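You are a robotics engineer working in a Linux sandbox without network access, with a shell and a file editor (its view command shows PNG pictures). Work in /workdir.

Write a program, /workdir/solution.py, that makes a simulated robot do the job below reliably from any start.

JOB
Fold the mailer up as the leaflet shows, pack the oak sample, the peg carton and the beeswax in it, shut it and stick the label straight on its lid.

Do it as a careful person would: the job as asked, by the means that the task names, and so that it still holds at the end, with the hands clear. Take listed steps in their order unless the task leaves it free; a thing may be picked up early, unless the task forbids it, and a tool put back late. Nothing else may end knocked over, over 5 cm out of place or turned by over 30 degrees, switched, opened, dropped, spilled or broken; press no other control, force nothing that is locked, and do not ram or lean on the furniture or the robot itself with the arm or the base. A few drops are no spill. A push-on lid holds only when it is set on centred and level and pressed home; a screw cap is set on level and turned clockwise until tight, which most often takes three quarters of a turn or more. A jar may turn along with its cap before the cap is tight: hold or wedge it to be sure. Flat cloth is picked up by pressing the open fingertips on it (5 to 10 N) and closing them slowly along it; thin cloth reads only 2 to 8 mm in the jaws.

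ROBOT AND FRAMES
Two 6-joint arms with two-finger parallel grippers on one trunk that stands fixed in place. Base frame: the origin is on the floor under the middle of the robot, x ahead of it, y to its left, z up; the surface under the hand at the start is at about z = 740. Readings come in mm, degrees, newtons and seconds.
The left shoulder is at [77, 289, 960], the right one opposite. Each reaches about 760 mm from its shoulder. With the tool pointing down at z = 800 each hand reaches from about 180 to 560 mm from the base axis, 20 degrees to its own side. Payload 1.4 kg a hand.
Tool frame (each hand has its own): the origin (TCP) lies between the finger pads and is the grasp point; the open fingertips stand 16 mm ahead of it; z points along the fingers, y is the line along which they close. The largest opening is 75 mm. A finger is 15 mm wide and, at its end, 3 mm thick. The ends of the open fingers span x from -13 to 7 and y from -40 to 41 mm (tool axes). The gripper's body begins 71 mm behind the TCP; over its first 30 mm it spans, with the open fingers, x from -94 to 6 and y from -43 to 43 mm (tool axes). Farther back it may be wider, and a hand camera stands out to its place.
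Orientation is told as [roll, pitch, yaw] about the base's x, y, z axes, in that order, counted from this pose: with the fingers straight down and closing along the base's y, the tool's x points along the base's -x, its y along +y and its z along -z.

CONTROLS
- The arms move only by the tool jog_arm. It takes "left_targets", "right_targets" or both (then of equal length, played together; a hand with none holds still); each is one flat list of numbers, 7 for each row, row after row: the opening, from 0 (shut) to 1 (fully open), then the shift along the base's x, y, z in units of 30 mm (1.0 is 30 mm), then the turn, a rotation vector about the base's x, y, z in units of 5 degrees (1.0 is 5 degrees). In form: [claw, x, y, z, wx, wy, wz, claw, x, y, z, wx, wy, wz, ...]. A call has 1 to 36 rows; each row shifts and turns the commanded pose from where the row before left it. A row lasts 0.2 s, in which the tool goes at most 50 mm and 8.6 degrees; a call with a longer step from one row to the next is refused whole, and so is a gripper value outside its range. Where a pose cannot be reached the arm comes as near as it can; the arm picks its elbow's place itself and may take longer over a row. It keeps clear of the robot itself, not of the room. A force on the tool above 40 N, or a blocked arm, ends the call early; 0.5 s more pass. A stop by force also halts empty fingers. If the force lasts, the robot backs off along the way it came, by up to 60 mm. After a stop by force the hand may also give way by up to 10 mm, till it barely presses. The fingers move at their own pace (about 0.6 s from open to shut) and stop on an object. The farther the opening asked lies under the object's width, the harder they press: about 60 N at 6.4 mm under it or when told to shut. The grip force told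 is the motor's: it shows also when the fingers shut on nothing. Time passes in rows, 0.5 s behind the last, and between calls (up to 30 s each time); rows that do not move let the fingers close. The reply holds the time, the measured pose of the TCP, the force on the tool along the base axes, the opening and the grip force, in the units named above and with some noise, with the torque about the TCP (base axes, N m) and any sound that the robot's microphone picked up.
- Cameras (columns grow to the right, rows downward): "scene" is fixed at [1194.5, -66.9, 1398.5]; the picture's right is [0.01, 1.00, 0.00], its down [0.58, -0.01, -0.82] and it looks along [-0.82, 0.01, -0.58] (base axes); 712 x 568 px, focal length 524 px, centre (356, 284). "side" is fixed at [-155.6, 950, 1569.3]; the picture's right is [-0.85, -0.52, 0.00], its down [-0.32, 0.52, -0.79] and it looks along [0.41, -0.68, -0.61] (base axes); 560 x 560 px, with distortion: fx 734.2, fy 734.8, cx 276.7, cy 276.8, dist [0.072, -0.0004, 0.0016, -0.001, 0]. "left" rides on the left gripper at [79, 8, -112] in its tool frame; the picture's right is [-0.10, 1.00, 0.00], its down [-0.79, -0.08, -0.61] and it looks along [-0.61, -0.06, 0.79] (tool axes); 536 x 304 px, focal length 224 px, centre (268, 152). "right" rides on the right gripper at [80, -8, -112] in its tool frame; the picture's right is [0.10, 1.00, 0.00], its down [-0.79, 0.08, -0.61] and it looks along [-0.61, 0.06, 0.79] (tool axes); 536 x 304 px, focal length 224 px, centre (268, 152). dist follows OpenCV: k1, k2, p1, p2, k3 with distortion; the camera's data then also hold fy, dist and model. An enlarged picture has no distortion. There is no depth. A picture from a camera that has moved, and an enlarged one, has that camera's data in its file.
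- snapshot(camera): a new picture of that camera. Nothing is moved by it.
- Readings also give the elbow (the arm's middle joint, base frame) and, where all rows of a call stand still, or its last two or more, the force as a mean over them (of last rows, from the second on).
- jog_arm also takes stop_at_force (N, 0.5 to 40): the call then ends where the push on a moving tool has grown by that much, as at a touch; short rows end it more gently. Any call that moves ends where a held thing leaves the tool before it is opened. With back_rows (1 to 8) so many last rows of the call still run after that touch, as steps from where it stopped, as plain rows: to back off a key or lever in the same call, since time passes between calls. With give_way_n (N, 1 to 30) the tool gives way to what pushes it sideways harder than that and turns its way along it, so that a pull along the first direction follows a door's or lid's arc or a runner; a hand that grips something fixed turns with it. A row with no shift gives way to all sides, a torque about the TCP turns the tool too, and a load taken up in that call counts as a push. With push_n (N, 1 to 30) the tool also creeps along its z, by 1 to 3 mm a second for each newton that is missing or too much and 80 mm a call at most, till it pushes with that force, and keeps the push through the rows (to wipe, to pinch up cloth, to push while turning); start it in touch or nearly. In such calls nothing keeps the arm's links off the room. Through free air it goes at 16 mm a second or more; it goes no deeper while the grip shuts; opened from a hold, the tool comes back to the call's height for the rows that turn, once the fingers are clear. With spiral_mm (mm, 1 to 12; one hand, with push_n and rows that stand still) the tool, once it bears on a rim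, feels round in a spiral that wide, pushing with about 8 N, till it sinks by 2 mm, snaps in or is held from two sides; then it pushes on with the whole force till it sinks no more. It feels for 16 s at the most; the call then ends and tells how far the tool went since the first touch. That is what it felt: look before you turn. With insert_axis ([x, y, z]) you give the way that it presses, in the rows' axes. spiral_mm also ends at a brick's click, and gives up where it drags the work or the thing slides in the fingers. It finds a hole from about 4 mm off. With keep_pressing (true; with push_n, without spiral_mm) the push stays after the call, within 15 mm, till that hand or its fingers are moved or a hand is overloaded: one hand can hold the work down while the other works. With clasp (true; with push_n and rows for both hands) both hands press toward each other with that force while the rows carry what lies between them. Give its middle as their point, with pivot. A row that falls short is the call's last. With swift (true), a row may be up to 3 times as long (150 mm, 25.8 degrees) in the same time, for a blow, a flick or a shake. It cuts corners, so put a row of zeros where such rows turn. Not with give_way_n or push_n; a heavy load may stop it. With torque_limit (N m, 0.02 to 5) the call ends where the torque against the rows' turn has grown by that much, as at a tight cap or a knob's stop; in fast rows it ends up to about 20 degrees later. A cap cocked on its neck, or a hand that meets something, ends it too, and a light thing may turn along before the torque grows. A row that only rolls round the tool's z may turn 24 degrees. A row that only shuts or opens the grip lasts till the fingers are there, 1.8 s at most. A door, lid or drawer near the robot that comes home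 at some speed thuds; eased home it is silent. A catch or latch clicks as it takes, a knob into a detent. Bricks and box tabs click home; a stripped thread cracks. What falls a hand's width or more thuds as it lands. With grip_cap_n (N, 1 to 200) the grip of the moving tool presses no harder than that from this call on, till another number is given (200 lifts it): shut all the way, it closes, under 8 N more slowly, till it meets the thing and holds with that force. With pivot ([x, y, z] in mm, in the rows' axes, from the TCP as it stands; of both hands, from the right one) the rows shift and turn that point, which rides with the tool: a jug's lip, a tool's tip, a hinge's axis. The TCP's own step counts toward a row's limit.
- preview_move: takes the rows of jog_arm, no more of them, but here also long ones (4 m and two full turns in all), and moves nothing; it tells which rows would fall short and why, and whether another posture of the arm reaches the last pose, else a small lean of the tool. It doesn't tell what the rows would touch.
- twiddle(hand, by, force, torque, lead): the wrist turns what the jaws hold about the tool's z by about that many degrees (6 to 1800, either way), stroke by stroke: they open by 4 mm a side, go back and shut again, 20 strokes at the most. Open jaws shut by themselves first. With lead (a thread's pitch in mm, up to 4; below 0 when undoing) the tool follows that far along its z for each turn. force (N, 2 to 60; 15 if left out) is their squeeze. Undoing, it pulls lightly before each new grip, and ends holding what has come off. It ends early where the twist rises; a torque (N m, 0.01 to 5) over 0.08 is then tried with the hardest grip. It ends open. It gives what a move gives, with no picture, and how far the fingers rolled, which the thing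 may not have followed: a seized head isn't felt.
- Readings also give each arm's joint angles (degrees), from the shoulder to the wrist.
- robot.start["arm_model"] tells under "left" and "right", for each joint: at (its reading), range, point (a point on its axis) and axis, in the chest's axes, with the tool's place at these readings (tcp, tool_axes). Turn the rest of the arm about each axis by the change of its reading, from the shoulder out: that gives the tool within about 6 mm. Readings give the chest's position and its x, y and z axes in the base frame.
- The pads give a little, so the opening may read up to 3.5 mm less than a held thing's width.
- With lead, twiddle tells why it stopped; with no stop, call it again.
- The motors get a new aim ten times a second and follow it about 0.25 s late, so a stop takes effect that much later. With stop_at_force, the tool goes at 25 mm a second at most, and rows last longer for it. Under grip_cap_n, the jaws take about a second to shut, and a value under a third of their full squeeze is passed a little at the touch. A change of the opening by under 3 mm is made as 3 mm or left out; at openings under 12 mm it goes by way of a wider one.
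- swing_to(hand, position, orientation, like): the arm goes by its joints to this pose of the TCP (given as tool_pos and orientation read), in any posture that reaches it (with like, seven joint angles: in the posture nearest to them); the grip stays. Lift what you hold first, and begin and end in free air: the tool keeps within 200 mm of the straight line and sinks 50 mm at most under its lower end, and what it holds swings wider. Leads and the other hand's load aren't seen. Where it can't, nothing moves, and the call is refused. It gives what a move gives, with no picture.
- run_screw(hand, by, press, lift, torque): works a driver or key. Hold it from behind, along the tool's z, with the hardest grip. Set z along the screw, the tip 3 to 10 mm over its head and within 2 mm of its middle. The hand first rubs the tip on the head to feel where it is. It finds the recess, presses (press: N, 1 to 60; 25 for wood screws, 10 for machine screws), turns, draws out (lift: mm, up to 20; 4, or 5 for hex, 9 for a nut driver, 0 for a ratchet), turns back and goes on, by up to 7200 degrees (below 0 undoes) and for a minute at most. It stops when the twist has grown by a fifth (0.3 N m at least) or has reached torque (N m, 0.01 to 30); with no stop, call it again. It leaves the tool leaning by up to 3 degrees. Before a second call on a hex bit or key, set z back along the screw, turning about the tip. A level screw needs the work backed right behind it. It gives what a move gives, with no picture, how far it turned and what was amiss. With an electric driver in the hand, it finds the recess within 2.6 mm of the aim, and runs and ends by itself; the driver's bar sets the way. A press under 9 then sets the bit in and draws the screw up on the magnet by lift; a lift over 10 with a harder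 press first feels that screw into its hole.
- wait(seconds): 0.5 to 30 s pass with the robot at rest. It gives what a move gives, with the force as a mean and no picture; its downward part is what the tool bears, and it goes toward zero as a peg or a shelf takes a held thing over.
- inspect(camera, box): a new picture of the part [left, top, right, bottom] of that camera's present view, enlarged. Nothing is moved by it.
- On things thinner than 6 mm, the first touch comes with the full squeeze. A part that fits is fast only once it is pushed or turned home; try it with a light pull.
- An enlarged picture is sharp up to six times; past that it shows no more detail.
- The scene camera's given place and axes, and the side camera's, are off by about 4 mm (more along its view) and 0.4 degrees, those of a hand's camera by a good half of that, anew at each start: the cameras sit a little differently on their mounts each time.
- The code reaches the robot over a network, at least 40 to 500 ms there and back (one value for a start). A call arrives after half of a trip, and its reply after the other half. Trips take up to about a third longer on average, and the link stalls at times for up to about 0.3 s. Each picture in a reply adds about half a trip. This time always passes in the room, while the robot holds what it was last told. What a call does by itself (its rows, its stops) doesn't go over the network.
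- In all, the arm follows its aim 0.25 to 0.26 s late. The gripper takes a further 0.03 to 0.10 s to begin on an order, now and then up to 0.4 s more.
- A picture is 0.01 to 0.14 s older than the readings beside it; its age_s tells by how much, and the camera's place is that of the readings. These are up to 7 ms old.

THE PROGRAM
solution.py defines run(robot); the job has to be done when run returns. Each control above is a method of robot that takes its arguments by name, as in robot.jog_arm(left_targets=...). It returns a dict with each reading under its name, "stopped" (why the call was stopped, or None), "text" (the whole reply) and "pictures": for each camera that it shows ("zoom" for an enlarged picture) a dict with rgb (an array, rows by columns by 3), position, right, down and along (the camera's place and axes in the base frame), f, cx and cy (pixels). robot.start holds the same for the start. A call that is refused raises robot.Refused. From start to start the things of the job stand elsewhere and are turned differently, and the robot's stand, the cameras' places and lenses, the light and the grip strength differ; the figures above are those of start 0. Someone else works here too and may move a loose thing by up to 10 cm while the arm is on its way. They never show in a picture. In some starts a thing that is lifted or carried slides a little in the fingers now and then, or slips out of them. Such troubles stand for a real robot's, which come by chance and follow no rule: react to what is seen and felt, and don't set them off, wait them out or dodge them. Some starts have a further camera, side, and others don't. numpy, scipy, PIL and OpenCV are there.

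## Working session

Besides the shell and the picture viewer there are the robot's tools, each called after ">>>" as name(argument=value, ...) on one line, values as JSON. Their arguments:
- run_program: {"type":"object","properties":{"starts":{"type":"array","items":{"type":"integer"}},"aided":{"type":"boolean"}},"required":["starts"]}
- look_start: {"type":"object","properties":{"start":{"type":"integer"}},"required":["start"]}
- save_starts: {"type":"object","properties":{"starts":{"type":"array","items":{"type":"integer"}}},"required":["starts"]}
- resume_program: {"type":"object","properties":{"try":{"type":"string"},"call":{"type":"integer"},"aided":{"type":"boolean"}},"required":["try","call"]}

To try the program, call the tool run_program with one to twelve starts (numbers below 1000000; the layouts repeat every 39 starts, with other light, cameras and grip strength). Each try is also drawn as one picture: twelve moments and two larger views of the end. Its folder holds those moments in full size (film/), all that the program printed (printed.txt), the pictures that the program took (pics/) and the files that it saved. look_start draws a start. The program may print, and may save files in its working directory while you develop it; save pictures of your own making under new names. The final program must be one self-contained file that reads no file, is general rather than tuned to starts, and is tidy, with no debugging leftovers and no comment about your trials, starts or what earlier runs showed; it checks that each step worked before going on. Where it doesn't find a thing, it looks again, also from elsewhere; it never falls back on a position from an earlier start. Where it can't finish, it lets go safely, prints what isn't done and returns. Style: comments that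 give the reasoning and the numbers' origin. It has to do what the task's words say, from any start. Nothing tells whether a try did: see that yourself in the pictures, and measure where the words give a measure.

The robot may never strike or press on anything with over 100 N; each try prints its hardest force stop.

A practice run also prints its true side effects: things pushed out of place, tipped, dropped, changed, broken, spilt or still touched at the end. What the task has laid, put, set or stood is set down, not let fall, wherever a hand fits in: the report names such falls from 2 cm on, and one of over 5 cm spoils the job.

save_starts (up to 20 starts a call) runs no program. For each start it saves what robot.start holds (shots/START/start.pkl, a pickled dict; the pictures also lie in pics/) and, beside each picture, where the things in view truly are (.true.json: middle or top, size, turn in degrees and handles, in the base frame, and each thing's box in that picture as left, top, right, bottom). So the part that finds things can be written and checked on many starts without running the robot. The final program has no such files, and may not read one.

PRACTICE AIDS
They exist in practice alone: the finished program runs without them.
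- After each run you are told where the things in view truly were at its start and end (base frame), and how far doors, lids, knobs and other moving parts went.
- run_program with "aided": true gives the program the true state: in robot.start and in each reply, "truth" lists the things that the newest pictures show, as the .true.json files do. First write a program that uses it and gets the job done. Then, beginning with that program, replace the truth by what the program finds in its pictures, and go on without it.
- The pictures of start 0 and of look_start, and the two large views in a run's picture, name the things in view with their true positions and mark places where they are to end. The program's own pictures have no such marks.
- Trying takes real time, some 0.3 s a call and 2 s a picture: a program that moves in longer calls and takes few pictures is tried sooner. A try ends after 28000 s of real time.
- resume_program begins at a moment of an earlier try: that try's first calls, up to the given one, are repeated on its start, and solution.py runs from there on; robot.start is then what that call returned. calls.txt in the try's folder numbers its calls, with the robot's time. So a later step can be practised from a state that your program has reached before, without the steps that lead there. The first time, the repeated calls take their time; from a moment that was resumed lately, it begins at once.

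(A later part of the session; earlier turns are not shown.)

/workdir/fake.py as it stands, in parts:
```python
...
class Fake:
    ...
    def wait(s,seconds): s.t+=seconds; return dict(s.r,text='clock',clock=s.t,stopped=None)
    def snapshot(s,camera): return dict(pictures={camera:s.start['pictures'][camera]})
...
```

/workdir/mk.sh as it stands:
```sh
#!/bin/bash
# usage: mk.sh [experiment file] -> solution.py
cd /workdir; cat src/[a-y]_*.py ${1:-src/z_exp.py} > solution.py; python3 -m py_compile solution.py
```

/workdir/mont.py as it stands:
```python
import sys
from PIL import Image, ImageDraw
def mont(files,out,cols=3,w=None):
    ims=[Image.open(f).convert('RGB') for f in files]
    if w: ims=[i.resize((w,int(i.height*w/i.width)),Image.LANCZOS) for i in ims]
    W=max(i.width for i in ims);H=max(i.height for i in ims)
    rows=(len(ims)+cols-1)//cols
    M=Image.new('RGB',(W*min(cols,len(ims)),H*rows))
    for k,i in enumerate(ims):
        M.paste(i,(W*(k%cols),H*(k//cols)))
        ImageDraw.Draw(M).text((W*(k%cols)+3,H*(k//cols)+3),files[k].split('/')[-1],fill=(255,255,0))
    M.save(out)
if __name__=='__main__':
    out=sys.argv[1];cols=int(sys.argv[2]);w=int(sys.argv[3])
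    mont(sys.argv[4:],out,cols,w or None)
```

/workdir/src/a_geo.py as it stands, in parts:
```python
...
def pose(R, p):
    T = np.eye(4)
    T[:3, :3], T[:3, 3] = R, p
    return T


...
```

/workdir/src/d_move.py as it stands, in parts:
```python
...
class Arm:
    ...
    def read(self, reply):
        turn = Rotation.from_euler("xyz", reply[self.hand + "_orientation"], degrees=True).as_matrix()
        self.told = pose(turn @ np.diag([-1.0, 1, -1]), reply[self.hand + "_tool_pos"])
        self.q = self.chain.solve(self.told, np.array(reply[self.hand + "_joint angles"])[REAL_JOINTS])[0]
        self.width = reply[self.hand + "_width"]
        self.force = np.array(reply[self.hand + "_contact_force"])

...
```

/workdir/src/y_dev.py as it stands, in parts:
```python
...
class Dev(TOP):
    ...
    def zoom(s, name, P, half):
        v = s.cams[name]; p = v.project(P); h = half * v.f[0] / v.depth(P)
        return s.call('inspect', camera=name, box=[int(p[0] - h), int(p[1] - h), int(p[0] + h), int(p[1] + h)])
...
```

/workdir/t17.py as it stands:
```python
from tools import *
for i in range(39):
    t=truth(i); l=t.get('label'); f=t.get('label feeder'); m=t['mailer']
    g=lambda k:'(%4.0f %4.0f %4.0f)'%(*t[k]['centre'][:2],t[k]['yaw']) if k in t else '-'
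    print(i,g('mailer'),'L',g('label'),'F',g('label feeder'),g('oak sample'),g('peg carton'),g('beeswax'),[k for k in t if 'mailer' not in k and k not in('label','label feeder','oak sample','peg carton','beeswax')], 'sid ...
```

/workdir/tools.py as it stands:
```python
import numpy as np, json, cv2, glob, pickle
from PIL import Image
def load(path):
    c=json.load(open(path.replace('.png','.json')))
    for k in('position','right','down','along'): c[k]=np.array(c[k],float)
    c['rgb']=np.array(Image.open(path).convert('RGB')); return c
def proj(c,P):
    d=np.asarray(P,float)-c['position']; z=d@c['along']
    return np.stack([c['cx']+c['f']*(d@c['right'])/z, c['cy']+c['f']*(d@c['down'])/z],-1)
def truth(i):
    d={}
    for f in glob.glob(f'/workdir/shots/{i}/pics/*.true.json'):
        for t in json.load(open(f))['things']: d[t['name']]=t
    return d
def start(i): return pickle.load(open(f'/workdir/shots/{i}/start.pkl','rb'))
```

```bash
cd /workdir; cat src/h_shut.py src/y_dev.py src/z_exp.py fake.py plan.py
```

```text
# ---------------------------------------------------------------- shutting

WING_CREASE, LID_CREASE, TUCK_CREASE = 81.7, 128.0, 243.0
BESIDE = aim((215, 0, 200), 0, (40, -14), OPEN)


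def in_plane(frame, point, slant, width, at=(0, 0, 10)):
    """The jaws round a panel, coming from its right side and by `slant` degrees from its far end."""
    return aim(NOTHING, 0, (90 - slant, 0), width, at=at).moved(frame @ shift(*point) @ spin(X, -90))


class Shutter(Folder):
    def steady(self, hand):
        """Presses the box on the table by the front end of a side wall, leaning out of the lid's way."""
        on = aim((93, -18, 73), -127, (23, -25))
        self.move(hand, on.moved(shift(15, 0, 45)), on.moved(shift(z=7)), within=1.5)
        self.press(hand, on, on.but(force=(-3, 0, -20)), speed=50); self.show("steady", hand)

    def look_at_lid(self, hand, ranges):
        self.move(hand, BESIDE)
        self.survey(ranges, 3, (hand, "scene"))

    def raise_lid(self, hand, last):
        def pulling(angle, force):
            frame = self.panel(hand, "tuck", {"lid": angle})
            return aim(apply(frame, (10, 305, 0)), -105, (14, -39), 0, force * frame[:3, 2], (7, 0, -2))

        rest = self.angle("lid")
        near = pulling(rest, 0).moved(shift(y=10, z=6))
        self.move(hand, near.moved(shift(120)), near)
        self.press(hand, *[pulling(a, 1.2) for a in steps(rest, last, 10)], speed=70, rest=1); self.show("raised", hand)
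        self.press(hand, *[pulling(a, 0) for a in steps(last, -12)], pulling(-12, 0).moved(shift(120)), speed=120)
        self.world.expect("lid", 2, 5)
        self.look_at_lid(hand, {"lid": (-35, 30)})

    def fold_wing(self, hand):
        name = hand + " wing"

        def pinching(angle, lid, width=0):
            frame = self.panel(hand, "right wing", {"lid": lid, "right wing": angle})
            return in_plane(frame, (WING_CREASE + 42, LID_CREASE + 68, CARD / 2), 42, width)

        def drawn_back(jaws, by):
            return jaws.moved(shift(*-by * jaws.tool[:3, 2]))

        lid = self.angle("lid")
        around = pinching(self.angle(name), lid, 40)
        self.move(hand, drawn_back(around, 60), around, within=2)
        self.press(hand, around.but(0), rest=5, grip_cap_n=200); self.show("pinched", hand)
        low = min(lid, 0)
        self.press(hand, *[pinching(a, low) for a in steps(0, 105, 10)], speed=80, rest=1); self.show("twisted", hand)
        self.press(hand, *[pinching(a, low) for a in steps(105, 53, 10)], speed=120)
        self.press(hand, pinching(53, low, 36), rest=2)
        self.move(hand, drawn_back(pinching(53, low, 36), 55), drawn_back(pinching(15, low, 36), 75))
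        self.world.expect(name, 53, 5)
        self.look_at_lid(hand, {"lid": (-35, 30), name: (0, 80)})

        def squeezing(angle, force):
            # The front fingertip goes round the crease at 42 mm; the rear finger backs the lid.
            front, rear = CARD / 2 + 42 * sin(angle) - CARD / 2 * cos(angle), np.interp(angle, (90, 130), (-6, 0))
            frame = self.panel(hand, "lid", {"lid": np.interp(angle, (60, 90), (lid, min(lid, 0)))})
            jaws = in_plane(frame, (WING_CREASE + 42 * cos(angle) + 5, LID_CREASE + 68, CARD / 2 + (front + rear) / 2), 30,
                            front - rear + 3 * (angle < 175) - 4 * (angle >= 175), (0, 0, 16))
            return jaws.but(force=(-force * sin(angle), 0, -force / 2))

        lid, rest = self.angle("lid"), self.angle(name)
        near = squeezing(max(rest, 50), 0).moved(shift(12))
        self.move(hand, drawn_back(near, 60), near, within=2)
        self.press(hand, *[squeezing(a, np.interp(a, (50, 110), (0.5, 3))) for a in steps(max(rest, 50), 120, 10)], speed=50); self.show("120", hand)
        self.press(hand, *[squeezing(a, 3) for a in steps(120, 170, 10)[1:]], speed=40); self.show("170", hand)
        self.press(hand, squeezing(180, 0).but(0), rest=4); self.show("flat", hand)
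        self.press(hand, *[squeezing(a, 0) for a in steps(160, 75, 15)], speed=70); self.show("let", hand)
        self.move(hand, drawn_back(squeezing(75, 0), 60))
        self.world.expect(name, 93, 5)
        self.look_at_lid(hand, {"lid": (-35, 30), name: (30, 110)})

    def crease_tuck(self, hand):
        def pinching(lid, tuck, width=0):
            frame = self.panel(hand, "tuck", {"lid": lid, "tuck": tuck})
            return in_plane(frame, (38, TUCK_CREASE + 44, CARD / 2), 68, width)

        def drawn_back(jaws, by):
            return jaws.moved(shift(*-by * jaws.tool[:3, 2]))

        # Up there the wrist must lean toward the robot by 15 degrees; the closing jaws bend the flap by what is lacking.
        lacking = max(15 - self.angle("lid"), 0)
        lid, first = self.angle("lid") - 0.38 * lacking, 1.38 * lacking
        around = pinching(lid, first, 44)
        self.move(hand, drawn_back(around, 40).moved(shift(70)), drawn_back(around, 40), around, within=2)
        self.press(hand, around.but(0), rest=5, grip_cap_n=200); self.show("pinched", hand)
        self.press(hand, *[pinching(np.interp(a, (first, 116), (lid, -44)), a) for a in steps(first, 116, 8)], speed=70, rest=1); self.show("creased", hand)
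        self.press(hand, *[pinching(np.interp(a, (58, 116), (-15, -44)), a) for a in steps(116, 58, 10)], speed=100); self.show("back", hand)
        self.press(hand, pinching(-15, 58, 36), rest=2)
        self.move(hand, drawn_back(pinching(-15, 58, 36), 45), drawn_back(pinching(-15, 58, 36), 45).moved(shift(90)))
        self.world.expect("lid", -15, 5)
        self.world.expect("tuck", 58, 5)
        self.look_at_lid(hand, {"lid": (-40, 20), "tuck": (20, 80)})

    def shut(self, hand):
        lid, rest = self.angle("lid"), self.angle("tuck")

        def force(lid, tuck):
            """What the front fingertip must put on the flap to turn both creases (some 170 and 190 N mm)."""
            across = np.clip(3.5 * (tuck - rest), 0, 190) / 38
            along = (170 - across * (115 * cos(tuck) + 38)) / (115 * sin(tuck))
            return self.panel(hand, "tuck", {"lid": lid, "tuck": tuck})[:3, :3] @ (0, along, across)

        def pushing(lid, tuck, lean, width):
            frame = self.panel(hand, "tuck", {"lid": lid, "tuck": tuck})
            return against("tuck", frame, (20, TUCK_CREASE + 38), 0, (22, -lean), width, 1).but(force=force(lid, tuck))

        def astride(lid, tuck):
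            """The fingertips on both sides of the ridge: their distance sets the flap's angle."""
            frames = [self.panel(hand, name, {"lid": lid, "tuck": tuck}) for name in ("tuck", "lid")]
            front, rear = apply(frames[0], (25, TUCK_CREASE + 38, 1)), apply(frames[1], (25, TUCK_CREASE - 30, 1))
            span = rear - front
            return aim((front + rear) / 2, 0, (22, -np.degrees(np.arctan2(span[2], span[1]))), np.linalg.norm(span),
                       0.7 * force(lid, tuck) + 0.6 * frames[1][:3, 2], (7, 0, 16.3))

        def pressing(lid, lean, force, width=OPEN):
            frame = self.panel(hand, "lid", {"lid": lid})
            return aim(apply(frame, (25, TUCK_CREASE - 30, 1)), 0, (22, -lean), width, force * frame[:3, 2], (7, -width / 2, 16.3))

        near = pushing(lid, rest - 14, 22, OPEN).but(force=NOTHING)
        self.move(hand, near.moved(shift(100, 0, 45)), near.moved(shift(z=35)), near, within=2)
        self.press(hand, *[pushing(a, *blend(a, (lid, 20, 42), (rest + 5, 80, 97), (22, 18, 12), (75, 75, 50))) for a in steps(lid, 42, 6)], speed=50)
        self.show("lid 42", hand)
        self.press(hand, *[astride(np.interp(a, (100, 117), (45, 50)), a) for a in steps(100, 117, 4)], speed=40, rest=1); self.show("folded", hand)
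        self.press(hand, *[astride(a, 117) for a in steps(50, 66, 4)], speed=40, rest=1); self.show("in", hand)
        self.press(hand, pressing(66, 45, 3, 40), pressing(67, 25, 3, 60), pressing(68, 6, 3), speed=60, rest=1); self.show("opened", hand)
        self.press(hand, *[pressing(a, 6, np.interp(a, (66, 90), (3, 7))) for a in steps(70, 91, 6)], speed=40, rest=1); self.show("down", hand)
        self.press(hand, pressing(91, 6, 14), speed=40, rest=1); self.show("home", hand)
        self.press(hand, pressing(90, 6, 0), pressing(90, 6, 0).moved(shift(z=30)), speed=60, rest=1); self.show("off", hand)
        self.world.expect("lid", 88, 2)
        self.world.expect("tuck", 90, 2)
        self.look_at_lid(hand, {"lid": (40, 92)})


Packer = Shutter


import pickle, os, copy, time, traceback, glob, re
np.set_printoptions(precision=1, suppress=True, linewidth=200)
FAKE = os.environ.get('V'); NUMBER = int(FAKE or re.findall(r'start(\d+)', os.getcwd())[-1])
class Stub:
    def __init__(s, robot, start): s.robot, s.start = robot, start
    def __getattr__(s, k): return getattr(s.robot, k)
TOP = globals().get('Packer', Folder)
class Dev(TOP):
    def __init__(s, robot):
        s.n = 0; s.tr = {}; s.fits = []; s.out = open('log.txt', 'a'); s.clock = 0; s.done = None; s.fresh = []; c = None; now = robot.start
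        if now['clock'] > 1:
            f = min(glob.glob(f'/workdir/ckpt/{NUMBER}_*.pkl'), key=lambda f: (round(abs(float(f[:-4].split('_')[-1]) - now['clock']), 1), -os.path.getmtime(f)))
            c = pickle.load(open(f, 'rb')); robot = Stub(robot, c['start']); s.say('resumed', f, now['clock'])
        s.upd(robot.start); s.cams = {k: View(v) for k, v in robot.start['pictures'].items() if k not in HANDS}
        super().__init__(robot)
        if c:
            s.__dict__.update(c['dev']); s.world.__dict__.update(c['world'])
            for h, a in s.arms.items():
                a.__dict__.update(c[h]); a.aim = Aim(**c[h + 'aim']); a.read(now)
        fit = s.world.fit
        def logged(views, *a, **o):
            w = s.world; x, P = w.x.copy(), w.P.copy(); g = fit(views, *a, **o); vs = []
            for v in views:
                v = copy.copy(v); v.rgb = v.rgb.clip(0, 255).astype(np.uint8); vs.append(v.__dict__)
            s.fits.append(dict(n=s.n, views=vs, x0=x, P0=P, x=w.x.copy(), mounts=w.mounts, truth={k: s.tr[k] for k in s.fresh}))
            if s.done: s.say(f'   look {s.n} {g[0]}/{g[1]}', w.x[w.at['mailer']], ' '.join(f'{s.short(k)}={a:.0f}' for k, a in w.angles().items() if abs(a) > 1.5), '|', s.state())
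            return g
        s.world.fit = logged
    def checkpoint(s, name):
        s.done = name
        if FAKE: return
        s.call('wait', seconds=0.5)
        c = dict(start=s.robot.start, dev={k: v for k, v in s.__dict__.items() if k in ('n', 'tr', 'done') + KEEP}, world={k: v for k, v in s.world.__dict__.items() if k not in ('chains', 'fit')})
        for h, a in s.arms.items(): c[h] = {k: v for k, v in a.__dict__.items() if k not in ('world', 'chain', 'aim')}; c[h + 'aim'] = a.aim.__dict__
        pickle.dump(c, open(f'/workdir/ckpt/{NUMBER}_{name}_{s.clock}.pkl', 'wb')); s.say(f'== {name} done at call {s.n} t={s.clock:.0f}')
    def upd(s, r):
        for t in r.get('truth', []): s.tr[t['name']] = t
        if 'truth' in r: s.fresh = [t['name'] for t in r['truth']]
        s.clock = r.get('clock', s.clock)
        if 'left_grip_force' in r: s.last = r
    def call(s, tool, **a):
        r = super().call(tool, **a); s.n += 1; s.upd(r)
        if tool in ('jog_arm', 'swing_to', 'wait'):
            extra = [l for l in r['text'].split('\n') if not any(l.startswith(k) for k in ('clock', 'left_', 'right_', 'chest', 'left joints allow', 'right joints allow', 'stops so far'))]
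            extra += [(k, v) for k, v in r.items() if k not in s.robot.start and k != 'truth' and not k.startswith(HANDS)]
            if extra: s.say('  ', s.n, extra)
        return r
    def say(s, *a): print(*a, file=s.out, flush=True)
    def short(s, k): return ''.join(w[0] for w in k.split()) if ' ' in k else k[:2]
    def now(s, k, default=0): return s.tr.get('mailer ' + k, {}).get('now', default)
    def zoom(s, name, P, half):
        v = s.cams[name]; p = v.project(P); h = half * v.f[0] / v.depth(P)
        return s.call('inspect', camera=name, box=[int(p[0] - h), int(p[1] - h), int(p[0] + h), int(p[1] + h)])
    def peek(s, half=200):
        for n in s.cams: s.zoom(n, s.world.floor()[:3, 3] + (0, 0, 50), half)
    def state(s):
        m = s.tr.get('mailer')
        return ("M=%.0f,%.0f,%.0f,%.0f,%.0f " % (*m['centre'], m['yaw'], m['tilt']) if 'mailer' in s.fresh else '') + ' '.join(s.short(n[7:]) + f"={s.tr[n]['now']:.0f}" for n in s.fresh if abs(s.tr[n].get('now', 0)) >= 1.5)
    def show(s, tag, *hs):
        B = inverse(s.world.floor()); out = f"{s.n} t={s.clock:.0f} {tag}:"
        for h in hs:
            a = s.arms[h]; p = apply(B @ a.tool(), a.aim.at)
            out += f" {h[0]} {np.round(p).astype(int)} err{np.round(p - apply(B @ a.aim.tool, a.aim.at)).astype(int)} w{a.width:.1f} g{s.last[h + '_grip_force']:.0f} F{np.round(B[:3, :3] @ a.force).astype(int)}"
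        s.say(out, s.state())
    def outlines(s, low, tall):
        out = []
        for n, t in s.tr.items():
            if n in ('oak sample', 'peg carton', 'beeswax', 'label'):
                a, b = (120, 125) if n == 'label' else t['size'][:2]
                out.append((flat(t['centre']) + heading(t['yaw']) * (np.array([a + b * 1j, a - b * 1j, -a - b * 1j, -a + b * 1j]) / 2 + (28j if n == 'label' else 0)), tall if n == 'label' else low))
        return out
    def save(s):
        pickle.dump(dict(start={k: v for k, v in s.robot.start.items() if k != 'pictures'}, fits=s.fits), open('log.pkl', 'wb'))
KEEP = ()
def run(robot):
    d = Dev(robot); todo = stages(d); names = [n for n, _ in todo]
    try:
        for name, step in todo[names.index(d.done) + 1 if d.done else 0:]:
            step(); d.checkpoint(name)
    except Exception: print(traceback.format_exc())
    d.save()
def calibrate(d):
    w = d.world; m = d.tr['mailer']; w.reset(w.at['mailer'], [*m['centre'][:2], m['yaw']], [1, 1, .5])
    for h in HANDS: w.fit([d.view(h, d.robot.start['pictures'][h])], (30, 30, 20, 20, 12, 8, 5, 3, 2, 2))
    B = shift(*w.floor()[:3, 3]) @ spin(Z, -90)
    for (u, v, z), cam, lean in (((140, 20, 130), -80, (0, 0)), ((130, -30, 90), -40, (25, -12)), ((130, 20, 100), 0, (5, 0)), ((120, 0, 70), 0, (25, 0))):
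        d.go(left=[aim((-u, v, z), -180 - cam, (-lean[0], lean[1]), OPEN).moved(B)], right=[aim((u, v, z), cam, lean, OPEN).moved(B)])
        d.look('left', 'right', reaches=(20, 12, 8, 5, 3, 2, 2))
    d.park(*HANDS)
def place(x, y, yaw): return shift(x, y, TABLE) @ spin(Z, yaw)
def stages(d):
    def fake(**k):
        if FAKE:
            for c, a in k.items(): d.world.expect(c.replace('_', ' '), a, 1)
    if FAKE:
        up = d.fold_ear
        d.fold_ear = lambda h, c: (d.world.expect(f'{h} {c}', 6, 1), up(h, c))
        if os.environ.get('FROM'):
            d.done = os.environ['FROM']; w = d.world; w.reset(w.at['mailer'], [393, float(os.environ.get('BY', 7)), -90], [1, 1, 1]); fake(front=90, back=90, lid=-33)
            for h in HANDS:
                for c in ('front ear', 'back ear', 'outer', 'top', 'inner'): w.expect(f'{h} {c}', 90, 1)
            d.park(*HANDS)
    Y0 = {7: 28}.get(NUMBER, 15)
    return [('cal', lambda: calibrate(d)),
            ('place', lambda: (d.bring([(392, y, -92) for y in (Y0, Y0 + 6)], 12), d.park(*HANDS))),
            ('rbe', lambda: d.fold_ear('right', 'back ear')),
            ('rfe', lambda: d.fold_ear('right', 'front ear')),
            ('lbe', lambda: d.fold_ear('left', 'back ear')),
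            ('lfe', lambda: d.fold_ear('left', 'front ear')),
            ('ro', lambda: d.crease_flap('right')),
            ('lo', lambda: d.crease_flap('left')),
            ('front', lambda: d.crease_front()),
            ('back1', lambda: d.stroke('right', 'back', 32, -6)),
            ('back2', lambda: d.stroke('left', 'back', 63, -6)),
            ('lid', lambda: (d.bend_lid_back('right'), fake(lid=-33))),
            ('back3', lambda: d.stroke('right', 'back', 94, -6)),
            ('walls', lambda: (d.close_walls('right'), fake(front=91))),
            ('rroll', lambda: d.roll_side('right')),
            ('lroll', lambda: (d.let_go('left'), d.survey(), d.hold_side('right'), d.roll_side('left'))),
            ('free', lambda: (d.let_go('right'), d.survey(), d.peek())),
            ('raise', lambda: (d.steady('left'), d.raise_lid('right', 18), fake(lid=0))),
            ('rwing', lambda: (d.fold_wing('right'), d.peek())),
            ('lwing', lambda: (d.let_go('left'), d.survey(), d.park('right'), d.steady('right'), d.fold_wing('left'))),
            ('tuck', lambda: (d.crease_tuck('left'), d.peek())),
            ('shut', lambda: (d.shut('left'), d.let_go('right'), d.peek())),
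            ('lab', lambda: lab(d)),
            ]
def label_frame(d):
    t = d.tr['label']; return shift(*t['centre']) @ spin(Z, t['yaw'])
def lab(d):
    L = label_frame(d); d.park('left'); d.anchor('right'); d.show('anchored', 'right')
    d.zoom('scene', L[:3, 3], 90); d.zoom('side', L[:3, 3], 90)
    for p, cam, lean in (((0, -10, 70), -70, (0, 0)), ((-90, -45, 20), 180, (-35, -10)), ((-80, -50, -25), -150, (-50, -10))):
        d.go(right=[aim(p, cam, lean, OPEN).moved(L)], within=3); d.show('at', 'right')
        v = d.view('right'); c = v.project(apply(L, (0, -25, 0))); h = 70 * v.f[0] / v.depth(L[:3, 3])
        d.call('inspect', camera='right', box=[int(max(c[0] - h, 0)), int(max(c[1] - h * .8, 0)), int(min(c[0] + h, 535)), int(min(c[1] + h * .8, 303))])
    d.go(right=[aim((-120, -40, 60), 180, (-35, -10), OPEN).moved(L)])

"""Dry run: a kinematic stand-in for the robot, to catch errors and joint limits."""
import sys,os
from tools import start,truth
import plan
g={}; exec(compile(open('/workdir/solution.py').read(),'solution.py','exec'),g); globals().update(g)
class Fake:
    class Refused(Exception): pass
    def __init__(s,i):
        s.start=start(i); s.start['truth']=list(truth(i).values()); s.r=dict(s.start); s.ch={h:Chain(s.start,h) for h in HANDS}
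        s.q={h:s.ch[h].at for h in HANDS}; s.t=0
        s.T={h:pose(Rotation.from_euler('xyz',s.r[h+'_orientation'],degrees=True).as_matrix()@np.diag([-1.,1,-1]),s.r[h+'_tool_pos']) for h in HANDS}
    def jog_arm(s,**k):
        txt='clock'; R={h:np.reshape(k[h+'_targets'],(-1,7)) for h in HANDS if h+'_targets' in k}; N=len(next(iter(R.values()))); assert N<=36 and all(len(r)==N for r in R.values())
        worst={}; states=[]
        def note(key,val,info): 
            if val<worst.get(key,(1e9,))[0]: worst[key]=(val,info)
        for i in range(N):
            for h,rows in R.items():
                r=rows[i]; assert 0<=r[0]<=1 and np.linalg.norm(r[1:4])*30<=50 and np.linalg.norm(r[4:])*5<=8.6
                s.T[h]=nudge(np.r_[r[1:4]*30,r[4:]*5],s.T[h][:3,3])@s.T[h]
                s.q[h],m=s.ch[h].solve(s.T[h],s.q[h]); mg=np.abs(s.q[h][:,None]-s.ch[h].limits).min(1)-m
                if s.q[h][2]<14: mg[2]=min(mg[2],s.q[h][2]-9)
                note(h+' joint',mg.min(),f'j{mg.argmin()+1} {s.q[h].round()}'); s.r[h+'_width']=max(r[0]*75,0)
            states.append(({h:Aim(inverse(Fake.d.world.floor())@s.T[h],s.r[h+'_width']) for h in HANDS},Fake.d.world.angles()))
        for h in R:
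            s.r[h+'_tool_pos']=s.T[h][:3,3]; s.r[h+'_orientation']=Rotation.from_matrix(s.T[h][:3,:3]@np.diag([-1.,1,-1])).as_euler('xyz',degrees=True)
            s.r[h+'_joint angles']=np.insert(s.q[h],2,0)
        for key,(v,info) in worst.items():
            if v<{'joint':5,'gap':25,'bar':20,'table':5}[key.split()[-1]]: txt+=f'\nLIMIT {key} {v:.0f} {info}'
        m=plan.margins(states,B=Fake.d.world.floor(),free=22); m={k:v for k,v in m.items() if 'joint' not in k and (k[0] in [h[0] for h in R] or k=='gap') and not (('card' in k or 'table' in k) and (Fake.pushing or v[0]>.6))}
        if plan.report(m,.75)!='clear': txt+='\nLIMIT '+plan.report(m,.75)
        s.t+=N*.2+.8
        if os.environ.get('P'): txt+='\nAT '+' '.join(f'{h[0]}{s.T[h][:3,3].round()}{s.q[h].round()}' for h in HANDS)
        return dict(s.r,text=txt,clock=s.t,stopped=None)
    def wait(s,seconds): s.t+=seconds; return dict(s.r,text='clock',clock=s.t,stopped=None)
    def snapshot(s,camera): return dict(pictures={camera:s.start['pictures'][camera]})
    def inspect(s,camera,box): return dict(pictures={'zoom':s.start['pictures'][camera]})
_i,_p,_q=Dev.__init__,Rig.push,Worker.press; Fake.pushing=False
def init(s,r): Fake.d=s; _i(s,r)
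def push(s,*a,**k): Fake.pushing=True; r=_p(s,*a,**k); Fake.pushing=False; return r
def press(s,*a,**k): Fake.pushing=True; r=_q(s,*a,**k); Fake.pushing=False; return r
Dev.__init__,Rig.push,Worker.press=init,push,press
World.fit=lambda s,*a,**k:(100,100)
World.search=lambda s,*a,**k:None
Arm.learn=lambda s:s.lead.fill(0)
find_mount=g['find_mount']=lambda v,h:(nominal_mount(h),1)
os.makedirs('/workdir/tmp/fake',exist_ok=True); os.chdir('/workdir/tmp/fake')
for i in sys.argv[1:]:
    open('log.txt','w').close(); t=time.time(); run(Fake(int(i))); L=open('log.txt').read().split('\n')
    print('start',i,'cpu',round(time.time()-t,1),([''] + [l for l in L if ' t=' in l])[-1][:30])
    for k,l in enumerate(L):
        if 'LIMIT' in l: print(l[:230].replace('LIMIT ',''),'<',next((m.split(':')[0] for m in L[k:] if ' t=' in m),''))
"""Offline design aid: margins (joints, arm-arm, crossbar, card, table) of hand poses, and an optimiser over them."""
from body import *
S0=start(25); CH={h:Chain(S0,h) for h in HANDS}
SETS=[np.load(f'/workdir/tmp/spheres{k}.npy') for k in(1,2)]; SETS=[np.vstack([s,s[s[:,0]==1]+(1,0,0,0,0)]) for s in SETS]
LN=['palm','finger','finger','w5','w4','fore']
def dot(a,b): return (a*b).sum(-1)
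def nrm(a): return a/np.linalg.norm(a,axis=-1,keepdims=True)
def ik(hand,T,W):
    """joint angles, link frames"""
    s=1 if hand=='left' else -1; base=np.array([60.1,300*s,960.1]); zt=T[:,:3,2]; c5=T[:,:3,:3]@np.array([-44,0,-166.3])+T[:,:3,3]
    e=nrm((c5-base)*(1,1,0)); n=np.cross(Z,e); d=nrm(zt-dot(zt,n)[:,None]*n); p3=c5-74*d
    r=dot(p3-base,e)-20; z=p3[:,2]-base[2]; D=np.hypot(r,z); c=(D*D-264**2-252.2**2)/(2*264*252.2)
    el=np.degrees(np.arccos(np.clip(c,-1,1))); q2=np.degrees(np.arctan2(r,z)-np.arctan2(252.2*sin(el),264+252.2*cos(el))); q3=el+13.76-np.maximum(c-1,0)*600
    q4=(np.degrees(np.arctan2(dot(d,e),d[:,2]))-q2-el-13.76+180)%360-180; q5=np.degrees(np.arccos(-s*dot(zt,n))); a4=-s*np.cross(n,d)
    x0=np.cross(n,d); q6=np.degrees(np.arctan2(dot(np.cross(x0,T[:,:3,0]),zt),dot(x0,T[:,:3,0])))*-s
    q=np.c_[-s*np.degrees(np.arctan2(e[:,1],e[:,0])),q2,q3,q4,q5,q6]
    elbow=base+e*(20+264*sin(q2))[:,None]+Z*(264*cos(q2))[:,None]; f=nrm(p3-elbow); c5=T[:,:3,:3]@np.array([-44,0,-164])+T[:,:3,3]
    L=np.tile(np.eye(4),(len(T),6,1,1)); L[:,:3]=T[:,None]; L[:,2,:,1]*=-1; L[:,1:3,:3,3]+=L[:,1:3,:3,1]*W[:,None,None]/2
    for k,cols in((3,(a4,np.cross(zt,a4),zt,c5)),(4,(a4,n,np.cross(a4,n),c5)),(5,(f,n,np.cross(f,n),p3))): L[:,k,:3]=np.stack(cols,-1)
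    return q,L
def on(L,s): T=L[:,s[:,0].astype(int)]; return np.einsum('nkij,kj->nki',T[...,:3,:3],s[:,1:4])+T[...,:3,3]
def thin(P,step): return P[np.unique(np.round(P/step),axis=0,return_index=True)[1]]
def cloud(hand):
    s=1 if hand=='left' else -1; F=np.vstack([thin(FINGER[FINGER[:,2]>-12],6),thin(FINGER[FINGER[:,2]<=-12],11)])
    rows=[(0,*p,0) for p in np.vstack([thin(PALM,18),thin(CAMS[hand],14)])]+[(k,*p,0) for k in(1,2) for p in F]
    rows+=[(4,s*-x,0,0,33) for x in(-70,-35,0,35,70)]+[(4,0,0,s*z,33) for z in(35,74)]+[(5,-x,0,10,40) for x in range(0,250,40)]
    return np.array(rows,float)
CLOUD={h:cloud(h) for h in HANDS}
SDF=np.array([cv2.distanceTransform((OWNER!=k+1).astype(np.uint8),cv2.DIST_L2,5) for k in range(len(PANELS))],np.float32); PN=list(PANELS)
def card(P,frames):
    B=np.linalg.inv(np.array(list(frames.values()))); p=P@B[:,:3,:3].transpose(0,2,1)+B[:,None,:3,3]; ij=np.clip(p[...,:2]+320.5,0,639)
    side=SDF[np.arange(len(B))[:,None],ij[...,1].astype(int),ij[...,0].astype(int)]+np.abs(p[...,:2]+320.5-ij).sum(-1)
    d=np.hypot(side,p[...,2]-1.5)-1.5; return d.min(0),d.argmin(0)
def margins(states,box=(385,0,-90),free=14,boxes=(),B=None):
    """states: (dict hand->Aim in the mailer frame, angles). Returns name -> (score, value, info); 1 is enough."""
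    B=shift(box[0],box[1],TABLE)@spin(Z,box[2]) if B is None else B; out={}; Ls={}
    def note(k,need,v,info):
        sc=v/need; i=np.unravel_index(sc.argmin(),sc.shape); out[k]=(sc[i],v[i],f'#{i[0]} {info(*i)}')
    fr=[panel_frames(B,a) for _,a in states]
    for h in states[0][0]:
        T=B@np.array([s[h].tool for s,_ in states]); q,L=ik(h,T,np.array([s[h].width for s,_ in states],float)); Ls[h]=L; lim=CH[h].limits.copy(); lim[2,0]=22
        note(h[0]+' joint',8,np.minimum(q-lim[:,0],lim[:,1]-q),lambda i,j:f'j{j+1}={q[i,j]:.0f}')
        s=np.vstack(SETS); p=on(L,s)
        note(h[0]+' bar',28,np.linalg.norm(np.maximum(np.maximum((-60,-430,800)-p,p-(150,430,865)),0),axis=2)-s[:,4],lambda i,j:LN[int(s[j,0])])
        C=CLOUD[h]; P=on(L,C); up=np.where(C[:,0]<3,16.3-C[:,3],220); k=up>free; P,up,C=P[:,k],up[k],C[k]; need=np.minimum(up*.13,14)
        ds,pn=map(np.array,zip(*[card(P[i],fr[i]) for i in range(len(P))]))
        note(h[0]+' card',need,ds-C[:,4],lambda i,j:f'{LN[int(C[j,0])]}{C[j,1:4].round()} {PN[pn[i,j]]}')
        note(h[0]+' table',need*1.5,P[...,2]-TABLE-C[:,4],lambda i,j:f'{LN[int(C[j,0])]}{C[j,1:4].round()}')
        for n,(lo,hi) in enumerate(boxes):
            note(h[0]+f' thing{n}',need,np.linalg.norm(np.maximum(np.maximum(lo-P,P-hi),0),axis=2)-C[:,4],lambda i,j:f'{LN[int(C[j,0])]}{C[j,1:4].round()}')
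    if len(Ls)==2:
        G=[]
        for s in SETS:
            a,b=on(Ls['left'],s)-B[:3,3],on(Ls['right'],s)-B[:3,3]
            G.append((np.sqrt(np.maximum(dot(a,a)[:,:,None]+dot(b,b)[:,None]-2*a@b.transpose(0,2,1),0))-s[:,4][:,None]-s[:,4]).reshape(len(a),-1))
        n=len(s); note('gap',35,(G[0].min(1)+G[1].min(1))/2,lambda i:f'{LN[int(s[G[1][i].argmin()//n,0])]}-{LN[int(s[G[1][i].argmin()%n,0])]}')
    return out
def report(m,below=1.3): return '; '.join(f'{k} {v:.0f} ({sc:.1f}) {i}' for k,(sc,v,i) in sorted(m.items(),key=lambda x:x[1][0]) if sc<below) or 'clear'
def opt(fn,seed=0,n=900,boxes=((385,0,-90),),kw={},**P):
    """P: name=(low, liked, high)."""
    rng=np.random.default_rng(seed); lo,x0,hi=np.array(list(P.values()),float).T; span=np.maximum(hi-lo,1e-9)
    def cost(x):
        st=fn(**dict(zip(P,x))); return sum(sum(max(0,1.25-v[0])**2 for v in margins(st,b,**kw).values()) for b in boxes)/len(boxes)+.15*(((x-x0)/span)**2).sum()
    pop=[x0]+[lo+span*rng.random(len(lo)) for _ in range(n//6)]; c=[cost(x) for x in pop]; k=np.argsort(c)[:12]; pop=np.array(pop)[k]; c=np.array(c)[k]
    for it in range(n*5//6):
        i=it%12; a,b=rng.choice(12,2,replace=False); x=np.clip(pop[i]+.6*(pop[c.argmin()]-pop[i])+.6*(pop[a]-pop[b])+span*rng.normal(0,.02,len(lo)),lo,hi); v=cost(x)
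        if v<c[i]: pop[i],c[i]=x,v
    x=dict(zip(P,pop[c.argmin()].round())); print(f'cost {c.min():.2f}',' '.join(f'{k}={v:.0f}' for k,v in x.items()))
    for b in boxes: print('  ',b,report(margins(fn(**x),b,**kw)))
    return x
if __name__=='__main__':
    import caps
    for h in HANDS:
        q=CH[h].at+(5,20,-10,-20,25,40); T=CH[h].forward(q)[0]; q2,L=ik(h,T[None],np.array([40.])); print(q,q2,np.abs(L[0]-caps.links(CH[h],q,40)).max((1,2)),len(CLOUD[h]))
        print(on(L,CLOUD[h])[0,-14:-7].round(),CH[h].forward(q)[1][3],arm_points(CH[h],q,40,h)['wrist'].mean(0))
```

```bash
cd /workdir; python3 - <<'E'
import re
s=open('fake.py').read()
s=s.replace("    def snapshot(s,camera)","    def swing_to(s,hand,position,orientation,like=None):\n        s.T[hand]=pose(Rotation.from_euler('xyz',orientation,degrees=True).as_matrix()@np.diag([-1.,1,-1]),position); return s.wait(1)\n    def snapshot(s,camera)")
open('fake.py','w').write(s)
E
./mk.sh; FROM=shut V=37 python3 fake.py 37; python3 t17.py; cat shots/37/pics/*scene.true.json | head -c 5000; ls shots/37 shots/37/pics
```

```text
start 37 cpu 1.1 12 t=16 at: r [ 280 -139   50]
   9 ['right joint -102 j6 [ 27.   6. 132.  65. 118. 118.]'] < 9 t=14 at
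   12 ['right joint -85 j6 [ 28.  11. 130.  65. 119. 118.]'] < 12 t=16 at
   15 ['right joint -112 j6 [ 31.   7. 120.  77. 117. 118.]'] < 
0 ( 351 -181 -100) L ( 443 -487  -50) F - ( 370  132  -42) ( 431  276  -57) ( 258  293  -12) [] True
1 ( 437   38  -90) L ( 360 -294 -118) F ( 389 -310 -118) ( 615  257 -134) ( 537  432  128) ( 336  284  161) [] True
2 ( 402  -41 -139) L ( 471 -411  -67) F - ( 377  330   68) ( 558  217 -108) ( 327  172  -91) [] True
3 ( 456 -129 -101) L ( 242 -312  -65) F ( 272 -298  -65) ( 451  205   13) ( 233  109 -146) ( 276  -62 -104) [] True
4 ( 412 -100  -81) L ( 318 -481  -75) F - ( 504  176   -1) ( 463  306  -84) ( 292  222  -53) [] True
5 ( 271   93  -94) L ( 397 -247 -119) F - ( 461  371  -39) ( 351  403  -92) ( 337  497  -69) [] True
6 ( 274  -94  -88) L ( 486 -346  -91) F - ( 466  149  -97) ( 361  220   70) ( 255  235   60) [] True
7 ( 366  -20  -87) L ( 393 -336  -83) F - ( 531  375 -112) ( 423  370  -75) ( 318  352  148) [] True
8 ( 326   70  -84) L ( 351 -332 -105) F - ( 426  302   86) ( 569  365  141) ( 396  436  162) [] True
9 ( 403    6 -109) L ( 500 -325  -85) F - ( 360  247   64) ( 572  336   71) ( 589  137  -68) [] True
10 ( 374  -68 -106) L ( 481 -500  -68) F ( 511 -487  -68) ( 582  151 -108) ( 432  296 -166) ( 310  185  161) [] True
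11 ( 263  101  -96) L ( 419 -313 -119) F - ( 515  300  -84) ( 315  410   17) ( 427  307 -133) [] True
12 ( 261  -35  -93) L ( 379 -460  -84) F - ( 339  271  152) ( 481  137    4) ( 463  258   60) [] True
13 ( 428  -89 -120) L ( 386 -508  -81) F - ( 493  318   53) ( 447  157 -123) ( 322  268  103) [] True
14 ( 433   96 -151) L ( 488 -312  -98) F - ( 646  362  124) ( 445  480   18) ( 354  279  148) [] True
15 ( 338  -95 -109) L ( 460 -405 -112) F - ( 497  258  -14) ( 363  281    0) ( 386  187   -5) [] True
16 ( 424  -99  -89) L ( 284 -401  -88) F - ( 545  312 -171) ( 301  313 -142) ( 489  189 -122) [] True
17 ( 422   64  -92) L ( 576 -281 -121) F - ( 657  313   -9) ( 612  409    5) ( 412  384 -107) [] True
18 ( 303 -104  -81) L ( 515 -392  -53) F - ( 477  263  165) ( 382  158  -77) ( 487  172   69) [] True
19 ( 357   22  -91) L ( 553 -295  -82) F - ( 588  232  -49) ( 557  414 -111) ( 407  340 -162) [] True
20 ( 511  -18    8) L ( 487 -371  -86) F - ( 526  396  -82) ( 339  399 -168) ( 338  262 -155) [] True
21 ( 364  -29 -107) L ( 429 -370 -117) F - ( 562  394  106) ( 557  202  115) ( 416  364  -51) [] True
22 ( 420 -109  -68) L ( 598 -356 -127) F - ( 579  243  108) ( 527  339  176) ( 416  220  131) [] True
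23 ( 463  -32  -33) L ( 328 -346  -69) F ( 359 -335  -69) ( 539  371  -66) ( 343  204  103) ( 426  386  -12) [] True
24 ( 277  -68  -83) L ( 421 -391  -76) F - ( 293  281    8) ( 535  316  -19) ( 428  171 -105) [] True
25 ( 405   -4 -104) L ( 263 -355  -83) F ( 296 -351  -83) ( 526  335  -73) ( 276  287  -89) ( 357  331 -154) [] True
26 ( 348  -21  -84) L ( 474 -247  -81) F - ( 524  297 -127) ( 390  302 -164) ( 256  285   32) [] True
27 ( 291   48 -113) L ( 378 -246  -99) F - ( 350  464 -171) ( 472  260  117) ( 307  375  157) [] True
28 ( 347    0  -96) L ( 475 -380  -98) F - ( 306  309   99) ( 489  365  147) ( 277  187  -63) [] True
29 ( 325  -38  -94) L ( 257 -419 -114) F - ( 384  273  105) ( 279  333   91) ( 206  231 -158) [] True
30 ( 274   74  -98) L ( 418 -251 -119) F - ( 531  344   32) ( 364  389   76) ( 230  462 -140) [] True
31 ( 394   48  -79) L ( 270 -305  -92) F ( 303 -305  -92) ( 285  352 -131) ( 518  383    2) ( 306  510   87) [] True
32 ( 353   -7  -92) L ( 359 -343  -80) F - ( 530  212   17) ( 457  341   40) ( 287  333  145) [] True
33 ( 329  106  -94) L ( 466 -242  -79) F - ( 513  364 -117) ( 286  431   68) ( 215  317 -179) [] True
34 ( 366   63  -76) L ( 344 -378  -82) F - ( 540  313  170) ( 464  442  104) ( 366  399  145) [] True
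35 ( 443   48 -108) L ( 555 -363  -58) F - ( 484  499  148) ( 634  257   -2) ( 370  279 -134) [] True
36 ( 357  104 -159) L ( 294 -345  -94) F - ( 445  355  -67) ( 272  295  155) ( 405  465  132) [] True
37 ( 343  -45 -116) L ( 269 -366 -113) F - ( 519  358  151) ( 386  349 -138) ( 224  333 -176) [] True
38 ( 430 -116  -97) L ( 490 -469  -96) F - ( 581  258    1) ( 638  141   34) ( 433  278  -47) [] True
{"time_s": 0.0, "things": [{"name": "mailer", "centre": [343.0, -45.0, 741.0], "size": [186.0, 118.0, 3.0], "yaw": -116.0, "tilt": 0, "foot_top_z": [740.0, 743.0], "box": [333, 228, 436, 291]}, {"name": "oak sample", "centre": [519.0, 358.0, 748.0], "size": [95.0, 52.0, 16.0], "yaw": 151.0, "tilt": 0, "foot_top_z": [740.0, 756.0], "box": [189, 355, 252, 410]}, {"name": "mailer inside", "top": [346.0, -47.0, 743.0], "size": [142.0, 91.0], "yaw": -116.0}, {"name": "peg carton", "centre": [386.0, 349.0, 748.0], "size": [85.0, 50.0, 16.0], "yaw": -138.0, "tilt": 0, "foot_top_z": [740.0, 756.0], "box": [270, 371, 334, 418]}, {"name": "beeswax", "centre": [224.0, 333.0, 748.0], "size": [54.0, 54.0, 17.0], "yaw": -176.0, "tilt": 0, "foot_top_z": [740.0, 757.0], "box": [390, 390, 427, 424]}, {"name": "label", "centre": [269.0, -366.0, 815.0], "size": [76.0, 100.0, 0.0], "yaw": -113.0, "tilt": 0, "foot_top_z": [814.0, 816.0], "box": [428, 149, 473, 173]}, {"name": "mailer front wall", "centre": [258.0, -5.0, 741.0], "moves": "turns", "axis": [0.43, 0.9, 0.0], "pivot": [289.0, -20.0, 741.0], "now": 0.0, "shut_open": [90.0, 0.0], "box": [381, 249, 463, 306]}, {"name": "mailer left front ear", "centre": [310.0, 99.0, 741.0], "handles": [[322.0, 116.0, 741.0]], "moves": "turns", "axis": [0.9, -0.43, 0.0], "pivot": [296.0, 76.0, 741.0], "now": -0.0, "shut_open": [90.0, 0.0], "box": [365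, 291, 409, 317]}, {"name": "mailer left inner wall", "centre": [430.0, 138.0, 741.0], "handles": [[442.0, 161.0, 741.0]], "moves": "turns", "axis": [0.9, -0.43, 0.0], "pivot": [416.0, 107.0, 741.0], "now": 0.0, "shut_open": [90.0, 0.0], "box": [284, 285, 353, 329]}, {"name": "mailer right front ear", "centre": [209.0, -110.0, 741.0], "handles": [[204.0, -131.0, 741.0]], "moves": "turns", "axis": [-0.9, 0.43, 0.0], "pivot": [219.0, -86.0, 741.0], "now": -0.0, "shut_open": [90.0, 0.0], "box": [436, 239, 470, 261]}, {"name": "mailer left wall top", "centre": [414.0, 104.0, 741.0], "moves": "turns", "axis": [0.9, -0.43, 0.0], "pivot": [413.0, 101.0, 741.0], "now": 0.0, "shut_open": [90.0, 0.0], "box": [309, 283, 355, 310]}, {"name": "mailer right outer wall", "centre": [287.0, -161.0, 741.0], "moves": "turns", "axis": [-0.9, 0.43, 0.0], "pivot": [302.0, -129.0, 741.0], "now": -0.0, "shut_open": [90.0, 0.0], "box": [391, 216, 454, 249]}, {"name": "mailer left outer wall", "centre": [398.0, 70.0, 741.0], "moves": "turns", "axis": [0.9, -0.43, 0.0], "pivot": [383.0, 39.0, 741.0], "now": -0.0, "shut_open": [90.0, 0.0], "box": [309, 267, 380, 310]}, {"name": "mailer right wall top", "centre": [271.0, -195.0, 741.0], "moves": "turns", "axis": [-0.9, 0.43, 0.0], "pivot": [272.0, -192.0, 741.0], "now": 0.0, "shut_open": [90.0, 0.0], "box": [412, 215, 454, 234]}, {"name": "mailer back wall", "centre": [427.0, -86.0, 741.0], "moves": "turns", "axis": [-0.43, -0.9, 0.0], "pivot": [396.0, -71.0, 741.0], "now": -0.0, "shut_open": [90.0, 0.0], "box": [309, 222, 389, 266]}, {"name": "mailer right back ear", "centre": [375.0, -190.0, 741.0], "handles": [[363.0, -207.0, 741.0]], "moves": "turns", "axis": [-0.9, 0.43, 0.0], "pivot": [389.0, -167.0, 741.0], "now": 0.0, "shut_open": [90.0, 0.0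], "box": [375, 211, 403, 229]}]}shots/37:
pics
start.pkl

shots/37/pics:
000_left.json
000_left.png
000_left.true.json
000_right.json
000_right.png
000_right.true.json
000_scene.json
000_scene.png
000_scene.true.json
000_side.json
000_side.png
000_side.true.json
```

View /workdir/start0/pics/000_scene.png

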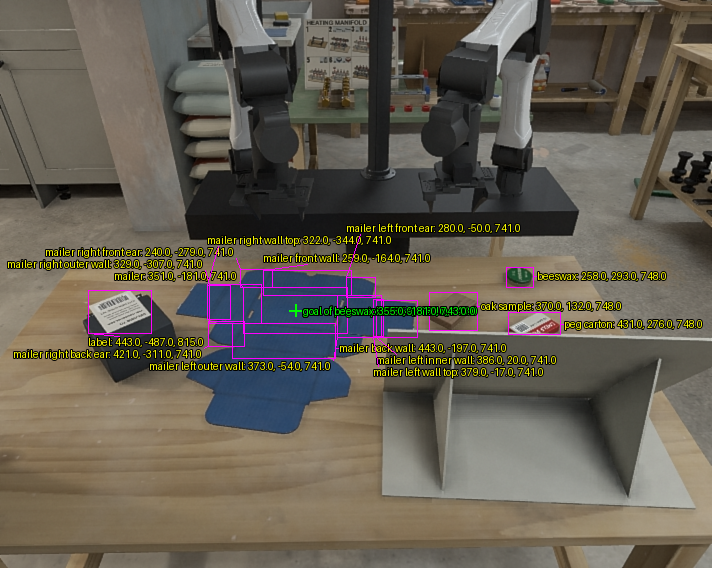

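```bash
cd /workdir; ls pics tmp | head -120; ls runs | head -30; ls runs/00[1-3]*/pics | head -60
```

```text
pics:

tmp:
a.png
a.txt
b.png
b.txt
bound.pkl
fake
layouts.png
links.pkl
m.png
m2.png
o1
o2
prev.py
q.py
rect.npy
samples.pkl
sc0.png
sc12.png
sc18.png
sc24.png
sc30.png
sc36.png
sc6.png
spheres1.npy
spheres2.npy
003_start4
004_start32
005_start32
006_start32
007_start32
008_start32
009_start32
009_start7
010_start19
010_start32
010_start7
011_start30
011_start32
011_start4
012_start26
012_start32
012_start7
012_start71
013_start46
013_start7
013_start71
014_start25
014_start64
015_start25
015_start64
016_start25
017_start25
017_start64
018_start25
018_start64
000_left.json
000_left.png
000_right.json
000_right.png
000_scene.json
000_scene.png
000_side.json
000_side.png
001_zoom.json
001_zoom.png
002_zoom.json
002_zoom.png
003_zoom.json
003_zoom.png
004_zoom.json
004_zoom.png
005_zoom.json
005_zoom.png
006_zoom.json
006_zoom.png
007_zoom.json
007_zoom.png
008_zoom.json
008_zoom.png
009_zoom.json
009_zoom.png
010_zoom.json
010_zoom.png
011_zoom.json
011_zoom.png
012_zoom.json
012_zoom.png
013_zoom.json
013_zoom.png
014_zoom.json
014_zoom.png
```

```bash
cd /workdir; python3 - <<'E'
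from PIL import Image
import glob
for f in sorted(glob.glob('runs/003_start4/pics/*zoom.png')): print(f, Image.open(f).size)
E
python3 mont.py tmp/m.png 5 300 runs/003_start4/pics/0*zoom.png
```

```text
runs/003_start4/pics/001_zoom.png (712, 568)
runs/003_start4/pics/002_zoom.png (712, 568)
runs/003_start4/pics/003_zoom.png (712, 568)
runs/003_start4/pics/004_zoom.png (712, 568)
runs/003_start4/pics/005_zoom.png (712, 568)
runs/003_start4/pics/006_zoom.png (712, 568)
runs/003_start4/pics/007_zoom.png (712, 568)
runs/003_start4/pics/008_zoom.png (712, 568)
runs/003_start4/pics/009_zoom.png (712, 568)
runs/003_start4/pics/010_zoom.png (712, 568)
runs/003_start4/pics/011_zoom.png (712, 568)
runs/003_start4/pics/012_zoom.png (712, 568)
runs/003_start4/pics/013_zoom.png (712, 568)
runs/003_start4/pics/014_zoom.png (712, 568)
```

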